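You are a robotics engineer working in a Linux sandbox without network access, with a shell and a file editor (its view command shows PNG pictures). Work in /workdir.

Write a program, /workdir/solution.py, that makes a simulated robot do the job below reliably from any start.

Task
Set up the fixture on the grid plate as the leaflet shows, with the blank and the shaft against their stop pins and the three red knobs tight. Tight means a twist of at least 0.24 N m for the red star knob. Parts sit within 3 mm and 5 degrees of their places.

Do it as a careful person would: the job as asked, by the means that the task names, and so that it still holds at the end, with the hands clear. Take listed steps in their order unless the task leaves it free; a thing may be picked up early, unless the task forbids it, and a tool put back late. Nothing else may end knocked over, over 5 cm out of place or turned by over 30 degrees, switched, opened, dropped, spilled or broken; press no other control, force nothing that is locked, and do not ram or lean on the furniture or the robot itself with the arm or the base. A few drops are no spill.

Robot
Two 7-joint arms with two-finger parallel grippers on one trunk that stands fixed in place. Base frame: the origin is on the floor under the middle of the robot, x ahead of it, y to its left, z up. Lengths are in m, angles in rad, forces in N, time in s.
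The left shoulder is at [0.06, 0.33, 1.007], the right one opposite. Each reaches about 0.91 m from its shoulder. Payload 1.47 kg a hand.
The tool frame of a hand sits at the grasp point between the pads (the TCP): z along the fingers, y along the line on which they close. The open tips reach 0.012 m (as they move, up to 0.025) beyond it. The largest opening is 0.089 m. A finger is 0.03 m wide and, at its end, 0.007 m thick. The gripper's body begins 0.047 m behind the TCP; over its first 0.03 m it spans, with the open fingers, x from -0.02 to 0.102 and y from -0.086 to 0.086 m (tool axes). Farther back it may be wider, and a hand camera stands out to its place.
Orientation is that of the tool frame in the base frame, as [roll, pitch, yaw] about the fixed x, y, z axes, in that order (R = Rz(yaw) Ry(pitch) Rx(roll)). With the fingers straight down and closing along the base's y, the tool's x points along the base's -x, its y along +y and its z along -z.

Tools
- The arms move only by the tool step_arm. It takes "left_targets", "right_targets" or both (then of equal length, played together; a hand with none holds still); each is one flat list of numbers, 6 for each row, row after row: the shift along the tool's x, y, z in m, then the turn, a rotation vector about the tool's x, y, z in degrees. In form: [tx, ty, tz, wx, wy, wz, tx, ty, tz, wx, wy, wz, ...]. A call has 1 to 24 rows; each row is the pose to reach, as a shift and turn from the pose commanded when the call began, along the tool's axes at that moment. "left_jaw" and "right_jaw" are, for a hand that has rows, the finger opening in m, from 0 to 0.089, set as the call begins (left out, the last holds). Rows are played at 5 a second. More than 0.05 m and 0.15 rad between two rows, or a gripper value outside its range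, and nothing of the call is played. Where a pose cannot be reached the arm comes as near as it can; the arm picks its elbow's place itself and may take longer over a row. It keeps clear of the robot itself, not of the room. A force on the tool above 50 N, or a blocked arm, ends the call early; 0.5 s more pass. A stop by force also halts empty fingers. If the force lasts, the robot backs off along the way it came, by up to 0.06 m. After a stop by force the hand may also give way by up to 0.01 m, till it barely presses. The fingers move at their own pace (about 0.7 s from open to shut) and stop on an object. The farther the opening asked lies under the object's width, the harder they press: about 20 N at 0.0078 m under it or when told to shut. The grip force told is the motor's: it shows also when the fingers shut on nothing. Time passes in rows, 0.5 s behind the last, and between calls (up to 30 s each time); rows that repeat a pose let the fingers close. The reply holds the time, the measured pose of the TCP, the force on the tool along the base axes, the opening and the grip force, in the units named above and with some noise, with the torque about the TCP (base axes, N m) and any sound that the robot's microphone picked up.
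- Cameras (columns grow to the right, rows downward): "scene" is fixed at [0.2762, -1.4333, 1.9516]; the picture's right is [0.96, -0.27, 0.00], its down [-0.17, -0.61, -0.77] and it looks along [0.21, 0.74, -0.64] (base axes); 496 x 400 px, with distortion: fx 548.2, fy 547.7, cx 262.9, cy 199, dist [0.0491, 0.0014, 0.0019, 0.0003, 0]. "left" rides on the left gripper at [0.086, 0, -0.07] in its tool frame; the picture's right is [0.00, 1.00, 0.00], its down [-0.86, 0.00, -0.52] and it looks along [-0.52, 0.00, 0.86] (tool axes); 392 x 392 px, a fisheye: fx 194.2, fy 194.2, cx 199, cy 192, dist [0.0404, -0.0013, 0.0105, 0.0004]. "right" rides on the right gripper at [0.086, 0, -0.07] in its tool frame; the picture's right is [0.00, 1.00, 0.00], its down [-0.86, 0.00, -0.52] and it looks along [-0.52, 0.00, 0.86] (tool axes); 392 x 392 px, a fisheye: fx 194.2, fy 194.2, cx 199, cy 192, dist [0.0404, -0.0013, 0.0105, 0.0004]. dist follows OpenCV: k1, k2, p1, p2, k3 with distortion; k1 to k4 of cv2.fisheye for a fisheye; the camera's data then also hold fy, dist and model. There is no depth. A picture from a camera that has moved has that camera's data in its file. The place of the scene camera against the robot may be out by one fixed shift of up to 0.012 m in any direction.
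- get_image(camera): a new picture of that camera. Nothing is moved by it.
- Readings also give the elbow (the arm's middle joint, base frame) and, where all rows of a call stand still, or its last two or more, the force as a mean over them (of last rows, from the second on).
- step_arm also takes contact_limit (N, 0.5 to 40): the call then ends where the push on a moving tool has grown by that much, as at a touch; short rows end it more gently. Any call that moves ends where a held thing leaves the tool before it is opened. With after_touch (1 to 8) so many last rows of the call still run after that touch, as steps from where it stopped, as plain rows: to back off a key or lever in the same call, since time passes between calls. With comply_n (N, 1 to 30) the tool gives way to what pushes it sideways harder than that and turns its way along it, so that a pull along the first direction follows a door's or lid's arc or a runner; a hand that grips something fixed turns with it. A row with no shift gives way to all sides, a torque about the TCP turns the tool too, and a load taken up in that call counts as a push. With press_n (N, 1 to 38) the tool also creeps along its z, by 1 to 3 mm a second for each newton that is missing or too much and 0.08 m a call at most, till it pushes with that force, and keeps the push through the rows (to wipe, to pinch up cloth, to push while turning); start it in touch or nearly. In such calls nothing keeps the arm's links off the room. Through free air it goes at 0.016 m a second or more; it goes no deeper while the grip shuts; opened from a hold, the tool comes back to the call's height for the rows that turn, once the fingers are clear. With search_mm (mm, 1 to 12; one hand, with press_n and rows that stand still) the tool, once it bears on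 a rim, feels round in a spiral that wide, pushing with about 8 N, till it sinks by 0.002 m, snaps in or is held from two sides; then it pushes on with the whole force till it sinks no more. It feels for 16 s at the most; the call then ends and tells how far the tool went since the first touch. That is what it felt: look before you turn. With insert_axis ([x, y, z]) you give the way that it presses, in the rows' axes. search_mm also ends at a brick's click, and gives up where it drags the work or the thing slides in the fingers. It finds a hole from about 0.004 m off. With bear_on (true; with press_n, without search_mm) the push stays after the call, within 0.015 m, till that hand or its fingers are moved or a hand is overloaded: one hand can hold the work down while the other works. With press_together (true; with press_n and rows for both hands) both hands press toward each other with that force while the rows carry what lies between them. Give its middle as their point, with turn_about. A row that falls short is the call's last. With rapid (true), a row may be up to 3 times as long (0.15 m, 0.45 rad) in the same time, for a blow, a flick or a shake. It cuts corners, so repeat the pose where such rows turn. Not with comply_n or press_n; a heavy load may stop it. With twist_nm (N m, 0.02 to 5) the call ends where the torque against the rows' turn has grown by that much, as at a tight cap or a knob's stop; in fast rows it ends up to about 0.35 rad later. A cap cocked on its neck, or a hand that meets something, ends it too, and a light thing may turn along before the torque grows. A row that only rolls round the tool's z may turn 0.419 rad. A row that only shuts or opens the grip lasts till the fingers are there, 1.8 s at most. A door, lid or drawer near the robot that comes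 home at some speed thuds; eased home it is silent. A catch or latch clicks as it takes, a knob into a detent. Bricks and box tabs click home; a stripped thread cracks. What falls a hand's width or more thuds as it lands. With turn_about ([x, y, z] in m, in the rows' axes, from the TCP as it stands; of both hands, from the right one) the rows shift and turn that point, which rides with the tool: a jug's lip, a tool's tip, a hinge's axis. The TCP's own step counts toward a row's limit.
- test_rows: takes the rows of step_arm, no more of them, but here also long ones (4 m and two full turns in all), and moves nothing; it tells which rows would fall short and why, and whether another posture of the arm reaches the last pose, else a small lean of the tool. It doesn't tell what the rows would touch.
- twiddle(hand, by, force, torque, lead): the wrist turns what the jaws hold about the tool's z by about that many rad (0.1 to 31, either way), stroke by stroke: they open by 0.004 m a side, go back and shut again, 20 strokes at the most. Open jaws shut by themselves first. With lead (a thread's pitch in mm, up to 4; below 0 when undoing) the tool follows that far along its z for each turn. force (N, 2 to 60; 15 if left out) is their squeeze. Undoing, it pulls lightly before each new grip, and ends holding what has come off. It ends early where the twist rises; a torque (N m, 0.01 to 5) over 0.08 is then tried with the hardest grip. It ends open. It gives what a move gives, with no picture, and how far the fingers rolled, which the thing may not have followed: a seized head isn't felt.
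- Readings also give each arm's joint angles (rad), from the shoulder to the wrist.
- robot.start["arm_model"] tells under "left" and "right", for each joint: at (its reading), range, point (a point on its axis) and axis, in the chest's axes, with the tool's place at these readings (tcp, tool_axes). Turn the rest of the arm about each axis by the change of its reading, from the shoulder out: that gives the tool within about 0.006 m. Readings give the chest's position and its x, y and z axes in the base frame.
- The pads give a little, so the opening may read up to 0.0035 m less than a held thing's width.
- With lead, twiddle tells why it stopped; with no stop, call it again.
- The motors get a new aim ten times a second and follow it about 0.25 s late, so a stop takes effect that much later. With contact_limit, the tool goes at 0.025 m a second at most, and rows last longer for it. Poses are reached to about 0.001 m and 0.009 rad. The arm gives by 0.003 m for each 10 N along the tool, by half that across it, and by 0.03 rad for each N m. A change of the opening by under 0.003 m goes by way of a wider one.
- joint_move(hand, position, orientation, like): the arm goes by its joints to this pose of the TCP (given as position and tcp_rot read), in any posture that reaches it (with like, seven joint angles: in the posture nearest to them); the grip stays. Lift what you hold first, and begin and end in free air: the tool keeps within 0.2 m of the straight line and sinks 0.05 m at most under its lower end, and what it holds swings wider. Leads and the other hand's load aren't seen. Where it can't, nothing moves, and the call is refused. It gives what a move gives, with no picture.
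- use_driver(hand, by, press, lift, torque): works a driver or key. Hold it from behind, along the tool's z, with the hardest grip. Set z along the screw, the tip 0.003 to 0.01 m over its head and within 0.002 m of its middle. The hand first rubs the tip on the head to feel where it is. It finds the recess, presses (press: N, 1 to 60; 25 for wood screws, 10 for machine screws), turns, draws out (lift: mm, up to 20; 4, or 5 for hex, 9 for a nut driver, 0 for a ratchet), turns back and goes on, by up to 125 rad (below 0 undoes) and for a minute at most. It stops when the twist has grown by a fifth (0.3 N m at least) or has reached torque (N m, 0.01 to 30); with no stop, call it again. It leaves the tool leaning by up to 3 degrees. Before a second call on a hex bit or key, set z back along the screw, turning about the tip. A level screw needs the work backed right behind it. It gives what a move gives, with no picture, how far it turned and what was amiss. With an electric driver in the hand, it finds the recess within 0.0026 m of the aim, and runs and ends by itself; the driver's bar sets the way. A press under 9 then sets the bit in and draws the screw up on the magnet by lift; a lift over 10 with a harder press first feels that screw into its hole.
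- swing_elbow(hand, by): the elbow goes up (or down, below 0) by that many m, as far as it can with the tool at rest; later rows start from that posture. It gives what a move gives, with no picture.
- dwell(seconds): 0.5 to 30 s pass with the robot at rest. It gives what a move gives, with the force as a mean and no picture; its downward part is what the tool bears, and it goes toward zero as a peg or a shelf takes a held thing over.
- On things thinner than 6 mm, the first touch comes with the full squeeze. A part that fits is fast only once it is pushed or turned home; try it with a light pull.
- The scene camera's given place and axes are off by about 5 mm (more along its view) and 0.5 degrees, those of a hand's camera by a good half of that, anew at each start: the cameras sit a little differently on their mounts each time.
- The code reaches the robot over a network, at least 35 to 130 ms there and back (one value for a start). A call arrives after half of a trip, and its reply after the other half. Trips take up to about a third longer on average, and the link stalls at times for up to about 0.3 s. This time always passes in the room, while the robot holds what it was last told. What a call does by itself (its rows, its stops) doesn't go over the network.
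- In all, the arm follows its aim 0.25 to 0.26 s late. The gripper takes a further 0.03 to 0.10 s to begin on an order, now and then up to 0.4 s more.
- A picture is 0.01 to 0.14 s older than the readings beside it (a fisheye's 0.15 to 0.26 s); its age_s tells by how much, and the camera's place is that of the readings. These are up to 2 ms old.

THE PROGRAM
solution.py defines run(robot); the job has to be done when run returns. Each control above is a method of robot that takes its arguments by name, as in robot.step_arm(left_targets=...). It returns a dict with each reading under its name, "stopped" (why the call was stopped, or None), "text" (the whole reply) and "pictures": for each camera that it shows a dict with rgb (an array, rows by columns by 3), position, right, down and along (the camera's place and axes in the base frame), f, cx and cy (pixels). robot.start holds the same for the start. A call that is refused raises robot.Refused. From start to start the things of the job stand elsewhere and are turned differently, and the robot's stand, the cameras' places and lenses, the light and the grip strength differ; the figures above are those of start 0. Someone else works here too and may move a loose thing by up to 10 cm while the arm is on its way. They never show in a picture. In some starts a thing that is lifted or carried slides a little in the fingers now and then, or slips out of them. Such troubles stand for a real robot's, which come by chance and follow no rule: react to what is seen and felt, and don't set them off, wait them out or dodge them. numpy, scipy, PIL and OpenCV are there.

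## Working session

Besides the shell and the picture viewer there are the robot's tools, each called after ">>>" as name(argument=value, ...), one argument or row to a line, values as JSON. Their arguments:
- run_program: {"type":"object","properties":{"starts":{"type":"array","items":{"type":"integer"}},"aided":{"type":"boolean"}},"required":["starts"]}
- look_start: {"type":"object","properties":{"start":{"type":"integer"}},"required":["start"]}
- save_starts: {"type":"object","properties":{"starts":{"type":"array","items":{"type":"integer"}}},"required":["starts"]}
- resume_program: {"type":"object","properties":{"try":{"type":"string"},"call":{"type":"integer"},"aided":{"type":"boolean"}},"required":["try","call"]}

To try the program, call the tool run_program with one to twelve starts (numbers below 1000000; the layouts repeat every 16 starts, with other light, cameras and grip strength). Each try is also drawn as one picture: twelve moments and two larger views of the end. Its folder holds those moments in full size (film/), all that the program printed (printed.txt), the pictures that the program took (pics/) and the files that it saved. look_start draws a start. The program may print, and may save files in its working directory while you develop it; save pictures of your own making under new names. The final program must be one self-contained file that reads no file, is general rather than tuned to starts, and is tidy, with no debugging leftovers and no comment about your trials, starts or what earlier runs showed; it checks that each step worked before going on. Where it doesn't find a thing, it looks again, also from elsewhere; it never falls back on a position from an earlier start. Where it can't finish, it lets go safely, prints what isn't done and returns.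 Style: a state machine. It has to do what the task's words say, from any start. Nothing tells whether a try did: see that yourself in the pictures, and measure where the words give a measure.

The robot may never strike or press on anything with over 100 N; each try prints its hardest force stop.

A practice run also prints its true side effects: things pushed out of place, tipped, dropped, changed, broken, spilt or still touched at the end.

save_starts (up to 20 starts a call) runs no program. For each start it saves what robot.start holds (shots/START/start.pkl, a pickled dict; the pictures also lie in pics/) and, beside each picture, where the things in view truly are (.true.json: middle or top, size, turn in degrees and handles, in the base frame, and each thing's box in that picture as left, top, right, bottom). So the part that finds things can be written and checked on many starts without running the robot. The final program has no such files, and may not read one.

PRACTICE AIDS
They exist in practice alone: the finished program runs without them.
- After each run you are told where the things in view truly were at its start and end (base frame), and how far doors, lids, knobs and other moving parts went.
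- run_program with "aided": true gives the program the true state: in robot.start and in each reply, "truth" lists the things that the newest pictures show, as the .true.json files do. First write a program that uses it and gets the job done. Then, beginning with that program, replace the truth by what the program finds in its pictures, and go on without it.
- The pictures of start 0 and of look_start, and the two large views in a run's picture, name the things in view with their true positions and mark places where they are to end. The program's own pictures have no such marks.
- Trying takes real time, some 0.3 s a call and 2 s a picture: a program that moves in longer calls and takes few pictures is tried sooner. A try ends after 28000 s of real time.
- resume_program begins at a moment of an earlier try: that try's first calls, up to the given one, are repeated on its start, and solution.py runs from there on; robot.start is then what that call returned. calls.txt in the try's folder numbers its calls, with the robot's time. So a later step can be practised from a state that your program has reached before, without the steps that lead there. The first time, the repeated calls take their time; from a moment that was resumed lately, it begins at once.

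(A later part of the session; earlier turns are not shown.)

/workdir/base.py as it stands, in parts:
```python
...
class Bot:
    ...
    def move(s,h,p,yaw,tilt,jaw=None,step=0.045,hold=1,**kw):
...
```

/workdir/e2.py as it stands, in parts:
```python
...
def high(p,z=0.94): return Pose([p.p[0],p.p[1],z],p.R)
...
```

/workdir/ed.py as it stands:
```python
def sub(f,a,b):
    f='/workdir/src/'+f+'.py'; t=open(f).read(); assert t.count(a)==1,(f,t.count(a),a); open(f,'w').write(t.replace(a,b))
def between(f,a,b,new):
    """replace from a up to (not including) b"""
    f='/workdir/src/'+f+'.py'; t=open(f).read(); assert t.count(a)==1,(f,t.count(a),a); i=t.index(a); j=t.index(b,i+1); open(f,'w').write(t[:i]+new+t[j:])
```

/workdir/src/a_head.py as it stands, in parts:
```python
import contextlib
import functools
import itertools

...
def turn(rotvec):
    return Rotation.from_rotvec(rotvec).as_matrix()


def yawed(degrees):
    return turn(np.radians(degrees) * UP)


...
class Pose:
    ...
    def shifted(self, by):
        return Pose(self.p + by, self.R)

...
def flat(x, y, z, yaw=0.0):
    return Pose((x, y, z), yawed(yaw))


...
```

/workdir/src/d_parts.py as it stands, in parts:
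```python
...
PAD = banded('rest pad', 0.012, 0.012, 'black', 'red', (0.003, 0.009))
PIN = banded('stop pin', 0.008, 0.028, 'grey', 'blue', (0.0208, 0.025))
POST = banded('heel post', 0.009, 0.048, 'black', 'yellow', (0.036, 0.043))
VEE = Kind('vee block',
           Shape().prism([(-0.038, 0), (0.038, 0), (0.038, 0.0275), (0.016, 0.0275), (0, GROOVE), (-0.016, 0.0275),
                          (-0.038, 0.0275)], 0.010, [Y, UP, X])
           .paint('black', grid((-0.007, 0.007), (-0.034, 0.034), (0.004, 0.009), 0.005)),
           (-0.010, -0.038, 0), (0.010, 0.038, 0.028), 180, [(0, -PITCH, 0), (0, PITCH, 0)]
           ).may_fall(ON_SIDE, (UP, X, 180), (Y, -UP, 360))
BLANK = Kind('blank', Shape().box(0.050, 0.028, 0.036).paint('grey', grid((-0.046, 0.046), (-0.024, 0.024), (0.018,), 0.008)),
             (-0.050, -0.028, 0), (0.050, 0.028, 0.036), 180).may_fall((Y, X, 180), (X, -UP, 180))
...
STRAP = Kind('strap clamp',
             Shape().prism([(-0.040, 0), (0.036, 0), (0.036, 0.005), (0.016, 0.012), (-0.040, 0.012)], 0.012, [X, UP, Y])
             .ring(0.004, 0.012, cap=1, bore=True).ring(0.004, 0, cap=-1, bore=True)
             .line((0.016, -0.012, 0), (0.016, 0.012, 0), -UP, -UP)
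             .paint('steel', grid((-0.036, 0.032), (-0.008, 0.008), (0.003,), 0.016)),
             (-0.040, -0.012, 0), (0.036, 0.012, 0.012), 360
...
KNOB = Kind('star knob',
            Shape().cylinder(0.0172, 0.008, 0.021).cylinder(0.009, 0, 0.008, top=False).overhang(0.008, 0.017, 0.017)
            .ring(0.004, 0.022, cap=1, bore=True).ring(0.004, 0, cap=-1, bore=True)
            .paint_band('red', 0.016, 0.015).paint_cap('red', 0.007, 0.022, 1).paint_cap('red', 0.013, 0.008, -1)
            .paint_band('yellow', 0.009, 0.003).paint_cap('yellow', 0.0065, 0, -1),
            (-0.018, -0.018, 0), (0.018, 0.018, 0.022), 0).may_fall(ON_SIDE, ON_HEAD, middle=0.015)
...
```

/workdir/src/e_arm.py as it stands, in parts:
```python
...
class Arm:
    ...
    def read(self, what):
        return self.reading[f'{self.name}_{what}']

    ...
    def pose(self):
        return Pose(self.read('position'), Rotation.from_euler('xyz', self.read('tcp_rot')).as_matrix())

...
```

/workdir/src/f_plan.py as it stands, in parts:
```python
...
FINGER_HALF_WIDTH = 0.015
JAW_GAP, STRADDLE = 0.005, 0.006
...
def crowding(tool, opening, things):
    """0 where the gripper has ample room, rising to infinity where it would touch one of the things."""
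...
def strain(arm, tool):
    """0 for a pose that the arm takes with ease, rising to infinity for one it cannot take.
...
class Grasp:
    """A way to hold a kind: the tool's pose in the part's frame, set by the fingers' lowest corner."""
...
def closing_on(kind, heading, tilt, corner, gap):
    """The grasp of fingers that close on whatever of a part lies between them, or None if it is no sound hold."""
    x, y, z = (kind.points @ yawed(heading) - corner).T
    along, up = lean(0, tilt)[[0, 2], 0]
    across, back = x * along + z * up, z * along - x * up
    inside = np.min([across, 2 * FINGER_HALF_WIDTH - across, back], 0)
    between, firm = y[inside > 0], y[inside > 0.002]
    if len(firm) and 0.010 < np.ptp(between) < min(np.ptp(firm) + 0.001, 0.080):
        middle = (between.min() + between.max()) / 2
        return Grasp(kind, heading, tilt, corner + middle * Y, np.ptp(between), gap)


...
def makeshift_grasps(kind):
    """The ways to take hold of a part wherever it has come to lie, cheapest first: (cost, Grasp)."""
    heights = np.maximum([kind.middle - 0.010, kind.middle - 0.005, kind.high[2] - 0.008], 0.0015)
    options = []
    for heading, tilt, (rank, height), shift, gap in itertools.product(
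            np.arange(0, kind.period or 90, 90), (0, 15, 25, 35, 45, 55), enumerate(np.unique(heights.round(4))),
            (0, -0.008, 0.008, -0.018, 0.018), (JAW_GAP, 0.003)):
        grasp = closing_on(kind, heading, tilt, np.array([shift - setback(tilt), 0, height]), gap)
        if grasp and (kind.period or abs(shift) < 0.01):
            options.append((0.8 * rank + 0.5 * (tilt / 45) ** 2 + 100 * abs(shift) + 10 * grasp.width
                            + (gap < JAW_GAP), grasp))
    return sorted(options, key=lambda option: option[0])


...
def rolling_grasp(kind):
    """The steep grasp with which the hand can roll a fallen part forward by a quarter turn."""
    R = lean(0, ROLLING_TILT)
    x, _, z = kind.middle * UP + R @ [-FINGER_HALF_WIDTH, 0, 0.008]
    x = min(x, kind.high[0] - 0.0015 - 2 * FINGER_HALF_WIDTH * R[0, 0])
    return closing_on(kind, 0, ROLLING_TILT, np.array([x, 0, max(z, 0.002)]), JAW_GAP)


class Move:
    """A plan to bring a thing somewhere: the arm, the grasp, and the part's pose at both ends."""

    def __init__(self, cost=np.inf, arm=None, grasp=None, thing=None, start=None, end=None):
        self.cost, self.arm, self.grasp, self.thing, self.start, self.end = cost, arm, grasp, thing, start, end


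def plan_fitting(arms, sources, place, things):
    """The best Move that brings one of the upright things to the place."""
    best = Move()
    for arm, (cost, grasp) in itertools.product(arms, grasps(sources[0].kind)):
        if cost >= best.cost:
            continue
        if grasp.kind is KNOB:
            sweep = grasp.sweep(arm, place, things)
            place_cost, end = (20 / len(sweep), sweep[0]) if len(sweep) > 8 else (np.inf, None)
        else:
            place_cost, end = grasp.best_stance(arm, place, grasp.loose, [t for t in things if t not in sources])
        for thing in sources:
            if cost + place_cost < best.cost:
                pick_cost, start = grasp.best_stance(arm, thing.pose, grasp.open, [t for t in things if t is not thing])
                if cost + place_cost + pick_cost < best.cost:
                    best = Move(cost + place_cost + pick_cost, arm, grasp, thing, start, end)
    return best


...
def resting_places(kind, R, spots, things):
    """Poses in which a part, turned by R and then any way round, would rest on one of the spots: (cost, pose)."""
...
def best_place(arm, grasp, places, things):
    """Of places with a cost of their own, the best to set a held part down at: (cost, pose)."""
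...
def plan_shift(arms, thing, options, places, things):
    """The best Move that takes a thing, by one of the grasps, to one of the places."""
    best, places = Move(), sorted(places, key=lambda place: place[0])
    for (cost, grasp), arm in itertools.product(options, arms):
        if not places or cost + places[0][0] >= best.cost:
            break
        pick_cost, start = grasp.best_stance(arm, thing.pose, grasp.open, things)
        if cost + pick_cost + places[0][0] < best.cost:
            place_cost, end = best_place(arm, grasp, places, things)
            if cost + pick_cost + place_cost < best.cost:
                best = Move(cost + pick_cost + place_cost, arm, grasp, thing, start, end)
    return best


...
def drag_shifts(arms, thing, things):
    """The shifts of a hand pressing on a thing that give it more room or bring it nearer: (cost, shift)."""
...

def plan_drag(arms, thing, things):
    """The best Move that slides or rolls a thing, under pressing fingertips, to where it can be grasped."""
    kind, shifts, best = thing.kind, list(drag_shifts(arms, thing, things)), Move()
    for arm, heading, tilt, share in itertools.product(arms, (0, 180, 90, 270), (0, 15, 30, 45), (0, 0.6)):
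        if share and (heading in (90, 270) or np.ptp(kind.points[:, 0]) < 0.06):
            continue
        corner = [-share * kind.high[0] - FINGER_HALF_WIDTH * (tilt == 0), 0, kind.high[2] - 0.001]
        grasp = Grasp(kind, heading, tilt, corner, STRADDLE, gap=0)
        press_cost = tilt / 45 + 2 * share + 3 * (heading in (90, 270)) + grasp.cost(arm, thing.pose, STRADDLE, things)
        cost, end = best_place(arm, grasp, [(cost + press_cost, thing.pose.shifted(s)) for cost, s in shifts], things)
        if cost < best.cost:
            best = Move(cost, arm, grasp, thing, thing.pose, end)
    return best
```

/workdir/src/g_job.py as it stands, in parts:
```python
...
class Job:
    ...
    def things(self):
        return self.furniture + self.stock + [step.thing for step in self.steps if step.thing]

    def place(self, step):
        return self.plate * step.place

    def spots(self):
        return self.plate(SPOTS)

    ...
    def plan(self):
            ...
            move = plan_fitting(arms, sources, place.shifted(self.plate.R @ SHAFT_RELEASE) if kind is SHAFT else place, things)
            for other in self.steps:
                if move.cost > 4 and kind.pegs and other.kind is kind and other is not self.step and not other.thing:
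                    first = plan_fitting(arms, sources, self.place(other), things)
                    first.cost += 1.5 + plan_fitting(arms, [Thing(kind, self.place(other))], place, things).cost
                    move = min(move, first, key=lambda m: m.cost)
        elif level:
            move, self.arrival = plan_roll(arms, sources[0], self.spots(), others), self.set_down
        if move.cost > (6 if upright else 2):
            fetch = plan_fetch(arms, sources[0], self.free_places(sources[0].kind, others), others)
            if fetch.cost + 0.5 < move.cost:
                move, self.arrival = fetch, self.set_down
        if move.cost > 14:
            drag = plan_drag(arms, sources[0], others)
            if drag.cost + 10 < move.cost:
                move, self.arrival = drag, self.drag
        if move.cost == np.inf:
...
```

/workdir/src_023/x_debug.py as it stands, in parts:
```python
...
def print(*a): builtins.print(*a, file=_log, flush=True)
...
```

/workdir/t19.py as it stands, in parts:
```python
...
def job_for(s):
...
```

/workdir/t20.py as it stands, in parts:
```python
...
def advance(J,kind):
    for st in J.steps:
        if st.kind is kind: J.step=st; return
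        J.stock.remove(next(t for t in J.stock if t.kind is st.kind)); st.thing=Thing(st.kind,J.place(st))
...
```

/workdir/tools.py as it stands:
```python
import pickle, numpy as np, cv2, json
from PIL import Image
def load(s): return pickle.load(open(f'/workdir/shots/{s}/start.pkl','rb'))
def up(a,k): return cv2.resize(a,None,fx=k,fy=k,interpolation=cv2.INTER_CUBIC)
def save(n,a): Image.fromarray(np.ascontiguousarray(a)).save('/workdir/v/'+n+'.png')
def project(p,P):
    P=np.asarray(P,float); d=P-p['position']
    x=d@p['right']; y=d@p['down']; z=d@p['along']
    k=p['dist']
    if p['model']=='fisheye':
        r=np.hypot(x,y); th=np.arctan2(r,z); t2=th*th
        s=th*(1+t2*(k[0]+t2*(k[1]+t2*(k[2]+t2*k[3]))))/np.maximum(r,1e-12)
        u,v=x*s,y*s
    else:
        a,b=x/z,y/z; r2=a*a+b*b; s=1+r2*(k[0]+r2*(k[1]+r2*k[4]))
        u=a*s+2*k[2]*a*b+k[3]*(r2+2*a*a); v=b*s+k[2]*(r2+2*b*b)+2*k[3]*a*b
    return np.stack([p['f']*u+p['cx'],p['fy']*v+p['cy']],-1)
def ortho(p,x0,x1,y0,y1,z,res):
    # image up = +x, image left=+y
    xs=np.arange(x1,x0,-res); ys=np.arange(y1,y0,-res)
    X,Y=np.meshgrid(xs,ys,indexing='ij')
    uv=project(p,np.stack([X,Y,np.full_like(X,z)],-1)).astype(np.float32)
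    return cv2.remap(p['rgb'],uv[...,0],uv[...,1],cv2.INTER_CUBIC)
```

View /workdir/v/a.png

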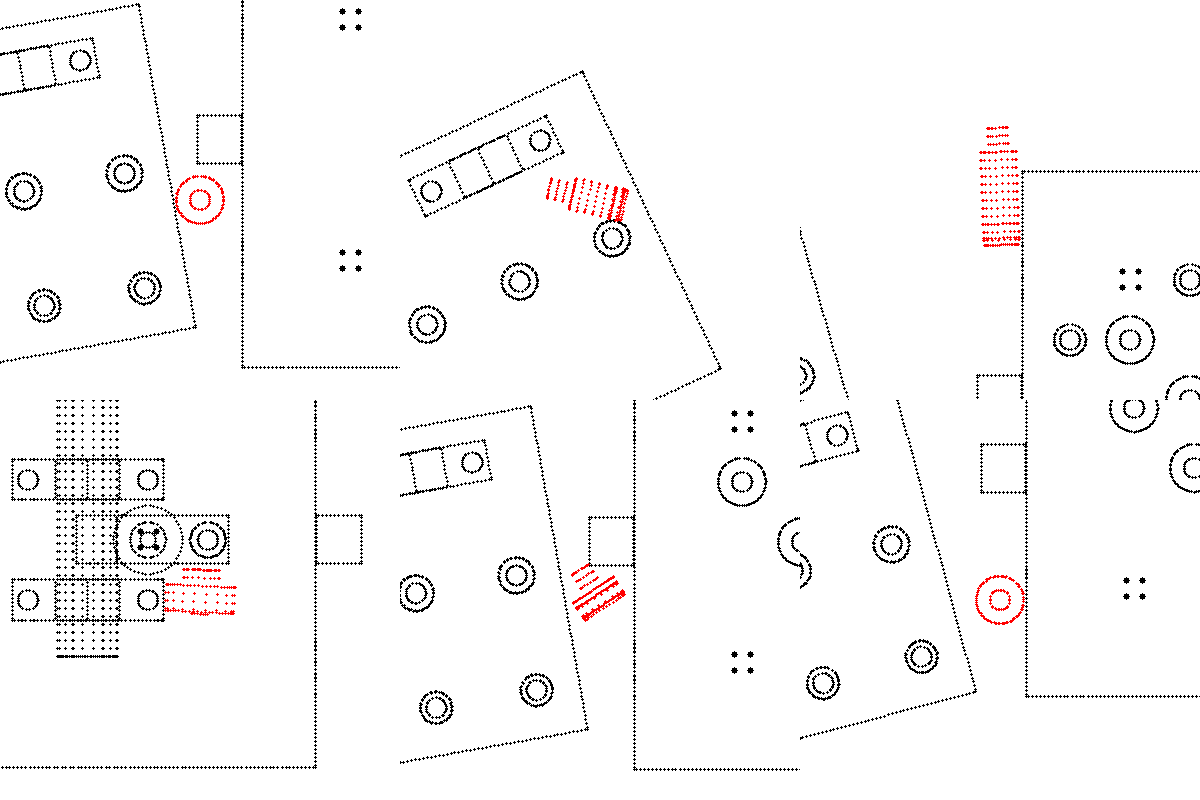

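```bash
cd /workdir && cat > /tmp/p5.py <<'EOF'
from ed import *
t=open('/workdir/src/f_plan.py').read(); i=t.index('def plan_drag(')
open('/workdir/src/f_plan.py','w').write(t[:i]+'''def presses(kind):
    """The ways to set the fingertips, a little apart, on top of a part, cheapest first: (cost, Grasp)."""
    options = []
    for heading, tilt, along, aside in itertools.product(
            range(0, 360, 30), (0, 15, 30, 45), (0, -0.6, 0.6), (0, -0.006, 0.006)):
        spot = np.array([along * kind.high[0], aside, kind.high[2] - 0.001]) @ yawed(heading)
        grasp = Grasp(kind, heading, tilt, spot - FINGER_HALF_WIDTH * (tilt == 0) * X, STRADDLE, gap=0)
        options.append((tilt / 45 + 2 * abs(along) + 250 * abs(aside) + 3 * np.sin(np.radians(heading)) ** 2, grasp))
    return sorted(options, key=lambda option: option[0])


def plan_drag(arms, thing, things):
    """The best Move that slides or rolls a thing, under pressing fingertips, to where it can be grasped."""
    places = sorted(((cost, thing.pose.shifted(shift)) for cost, shift in drag_shifts(arms, thing, things)),
                    key=lambda place: place[0])
    best = Move()
    for (cost, grasp), arm in itertools.product(presses(thing.kind), arms):
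        if not places or cost + places[0][0] >= best.cost:
            break
        cost += grasp.cost(arm, thing.pose, STRADDLE, things)
        if cost + places[0][0] < best.cost:
            place_cost, end = best_place(arm, grasp, places, things)
            if cost + place_cost < best.cost:
                best = Move(cost + place_cost, arm, grasp, thing, thing.pose, end)
    return best
''')
sub('f_plan',"0.010 < np.ptp(between)","0.009 < np.ptp(between)")
sub('f_plan',"    heights = np.maximum([kind.middle - 0.010, kind.middle - 0.005, kind.high[2] - 0.008], 0.0015)\n",
"    heights = np.maximum(np.r_[kind.middle - np.array([0.010, 0.005]), kind.high[2] - np.array([0.011, 0.008, 0.005])], 0.0015)\n")
sub('f_plan',"(0, -0.008, 0.008, -0.018, 0.018)","(0, -0.004, 0.004, -0.008, 0.008, -0.018, 0.018)")
EOF
PYTHONPATH=$PYTHONPATH:/workdir python3 /tmp/p5.py && cat > t31.py <<'EOF'
from t20 import *
J=job_for(0); advance(J,BLANK); J.stock=[t for t in J.stock if t.kind is not BLANK]
w=BLANK.fallen[1]; gr=rolling_grasp(w); T=J.things(); arms=list(J.arms.values())
builtins.print(w.low,w.high,w.middle,gr and (gr.width,gr.tool.p))
for yaw in range(0,360,30):
    p=flat(0.56,-0.08,0.74,yaw); builtins.print(yaw,[(round(strain(a,p*gr.tool),1),round(crowding(p*gr.tool,gr.open,T),1)) for a in arms])
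pl=resting_places(w,turn(np.pi/2*Y),J.spots(),T); builtins.print(len(pl),[best_place(a,gr,pl,T)[0] for a in arms])
for k in [PAD,PIN,POST,KNOB,VEE,STRAP]:
    builtins.print(k.name,[len(makeshift_grasps(w)) for w in [k]+k.fallen])
EOF
python3 t31.py
```

```text
[-0.018 -0.028  0.   ] [0.018 0.028 0.1  ] 0.05 (np.float64(0.056), array([-0.012,  0.   ,  0.056]))
0 [(inf, 0.0), (np.float64(0.1), 0.0)]
30 [(inf, 0.0), (np.float64(0.3), 0.0)]
60 [(inf, 0.0), (inf, 0.0)]
90 [(np.float64(0.3), 0.0), (inf, 0.0)]
120 [(np.float64(0.6), inf), (inf, inf)]
150 [(inf, inf), (inf, inf)]
180 [(inf, inf), (inf, inf)]
210 [(inf, inf), (inf, inf)]
240 [(inf, inf), (np.float64(0.5), inf)]
270 [(inf, inf), (np.float64(0.2), inf)]
300 [(np.float64(0.5), 0.0), (inf, 0.0)]
330 [(np.float64(0.2), 0.0), (inf, 0.0)]
10 [np.float64(2.1175850214714633), np.float64(2.329292560578861)]
rest pad [114, 816, 184]
stop pin [228, 932, 254]
heel post [240, 874, 252]
star knob [254, 932, 206]
vee block [678, 1348, 494, 1416]
strap clamp [664, 952, 938, 1384, 1382]
```

```bash
cd /workdir && cat > /tmp/p6.py <<'EOF'
from ed import *
between('f_plan','class Move:','def plan_fitting(','''@dataclasses.dataclass
class Move:
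    """A plan to bring a thing somewhere: the arm, the grasp, and the part's pose at both ends."""

    cost: float = np.inf
    arm: Arm = None
    grasp: Grasp = None
    thing: Thing = None
    start: Pose = None
    end: Pose = None
    pick_cost: float = np.inf


''')
sub('a_head',"import functools\n","import dataclasses\nimport functools\n")
sub('f_plan',"best = Move(cost + place_cost + pick_cost, arm, grasp, thing, start, end)","best = Move(cost + place_cost + pick_cost, arm, grasp, thing, start, end, pick_cost)")
sub('f_plan',"best = Move(cost + pick_cost + place_cost, arm, grasp, thing, start, end)","best = Move(cost + pick_cost + place_cost, arm, grasp, thing, start, end, pick_cost)")
sub('g_job',"if move.cost > (6 if upright else 2):","if move.pick_cost > (3.5 if upright else 1.5):")
EOF
PYTHONPATH=$PYTHONPATH:/workdir python3 /tmp/p6.py && python3 - <<'EOF'
import re
t=open('/workdir/dev.py').read()
t=t.replace("    g={}\n","    import types; m=types.ModuleType('sol'); sys.modules['sol']=m; g=m.__dict__\n")
open('/workdir/dev.py','w').write(t)
EOF
(timeout 570 python3 t29.py 1 3 > /tmp/a.txt 2>&1 & timeout 570 python3 t29.py 2 3 > /tmp/b.txt 2>&1; wait); cat /tmp/a.txt /tmp/b.txt | wc -l; cat /tmp/a.txt /tmp/b.txt | grep "TROUBLE\|drag\|Error\|line\|>w.*>w.*>w.*>w.*>w" | cut -c1-190
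```

```text
150
t pad 1 w 1 L 13 rack [0.706 0.19 ] 172 drag:l9.2/t30(4s)>w1 set_:l5.7/t45(3s)>w1 set_:r0.4/t66(0s)>w0 inse:r0.1/t15(0s)
p pin 5 w 1 L 8 rack [0.727 0.2  ] 77 drag:l8.0/t15(3s)>w1 set_:l3.3/t-0(2s)>w1 set_:r0.2/t66(0s)>w0 inse:l0.5/t35(1s)
 post 7 w 1 L 10 bench [0.82  0.075] 2 drag:l5.5/t30(2s)>w1 drag:l3.8/t30(2s)>w1 set_:l1.2/t25(1s)>w1 set_:l0.6/t66(0s)>w0 inse:l1.0/t40(0s)
shaft 12 w 0 L 6 plate [ 0.78  -0.216] 99 drag:r4.7/t30(1s)>w0 drag:r7.6/t30(1s)>w0 set_:r5.3/t25(0s)>w0 lay_:r2.8/t25(0s)
blank 13 w 0 L 0 bench [ 0.833 -0.275] 96 drag:r3.6/t30(1s)>w0 drag:r6.1/t45(1s)>w0 lay_:r3.2/t20(0s)
blank 13 w 1 L 0 plate [ 0.786 -0.177] -92 drag:r3.1/t30(1s)>w1 drag:r8.1/t30(1s)>w1 set_:r3.2/t66(1s)>w2 set_:l2.4/t66(0s)>w0 lay_:r2.4/t20(0s)
 knob 19 w 1 L 10 plate [ 0.69  -0.166] -3 drag:r3.2/t-0(4s)>w1 set_:r0.6/t15(1s)>w1 set_:l0.6/t66(0s)>w0 scre:l0.9/t8(1s)
shaft 12 w 0 L 12 bench [ 0.79  -0.365] -41 drag:r4.8/t15(1s)>w0 set_:r4.9/t25(1s)>w0 lay_:r2.7/t15(0s)
shaft 12 w 0 L 2 plate [ 0.776 -0.159] -90 drag:r7.8/t30(1s)>w0 drag:r8.1/t30(1s)>w0 TROUBLE
blank 13 w 0 L 5 bench [ 0.794 -0.276] -86 drag:r2.6/t30(1s)>w0 drag:r7.0/t30(1s)>w0 lay_:r2.1/t20(0s)
clamp 14 w 1 L 12 plate [ 0.768 -0.041] -178 drag:r9.3/t15(3s)>w1 set_:r8.3/t25(2s)>w1 set_:r0.4/t66(0s)>w2 set_:r0.6/t66(0s)>w0 slip:l1.7/t35(0s)
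```

```bash
cd /workdir && ls && wc -l src/*.py && cat build.py
```

```text
base.py
build.py
cal005.pkl
dev.py
e0.py
e1.py
e2.py
e3.py
e5.py
e6.py
e7.py
e8.py
e9.py
ed.py
kin.py
lg
lg2
pics
q.py
r0.py
r1.py
runs
sheet.py
shots
solution.py
src
src_022
src_023
src_old19
start0
t1.py
t10.py
t11.py
t12.py
t13.py
t14.py
t15.py
t16.py
t17.py
t18.py
t19.py
t2.py
t20.py
t21.py
t22.py
t23.py
t24.py
t25.py
t26.py
t27.py
t28.py
t29.py
t3.py
t30.py
t31.py
t4.py
t5.py
t6.py
t7.py
t8.py
t9.py
tools.py
v
   83 src/a_head.py
  145 src/b_view.py
   73 src/c_plate.py
  431 src/d_parts.py
  167 src/e_arm.py
  322 src/f_plan.py
  771 src/g_job.py
   45 src/x_debug.py
 2037 total
import sys,glob,os
# usage: build.py [experiment.py]   (final: build.py --final)
parts=sorted(p for p in glob.glob('/workdir/src/*.py') if not os.path.basename(p).startswith('x_'))
text=''.join(open(p).read() for p in parts)
if '--final' in sys.argv: text=''.join(l for l in text.splitlines(True) if not l.rstrip().endswith('#D'))
else:
    text+=open('/workdir/src/x_debug.py').read()
    for a in sys.argv[1:]: text+='\n'+open(a).read()
open('/workdir/solution.py','w').write(text); compile(text,'solution.py','exec'); print(len(text.split('\n')),'lines')
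```

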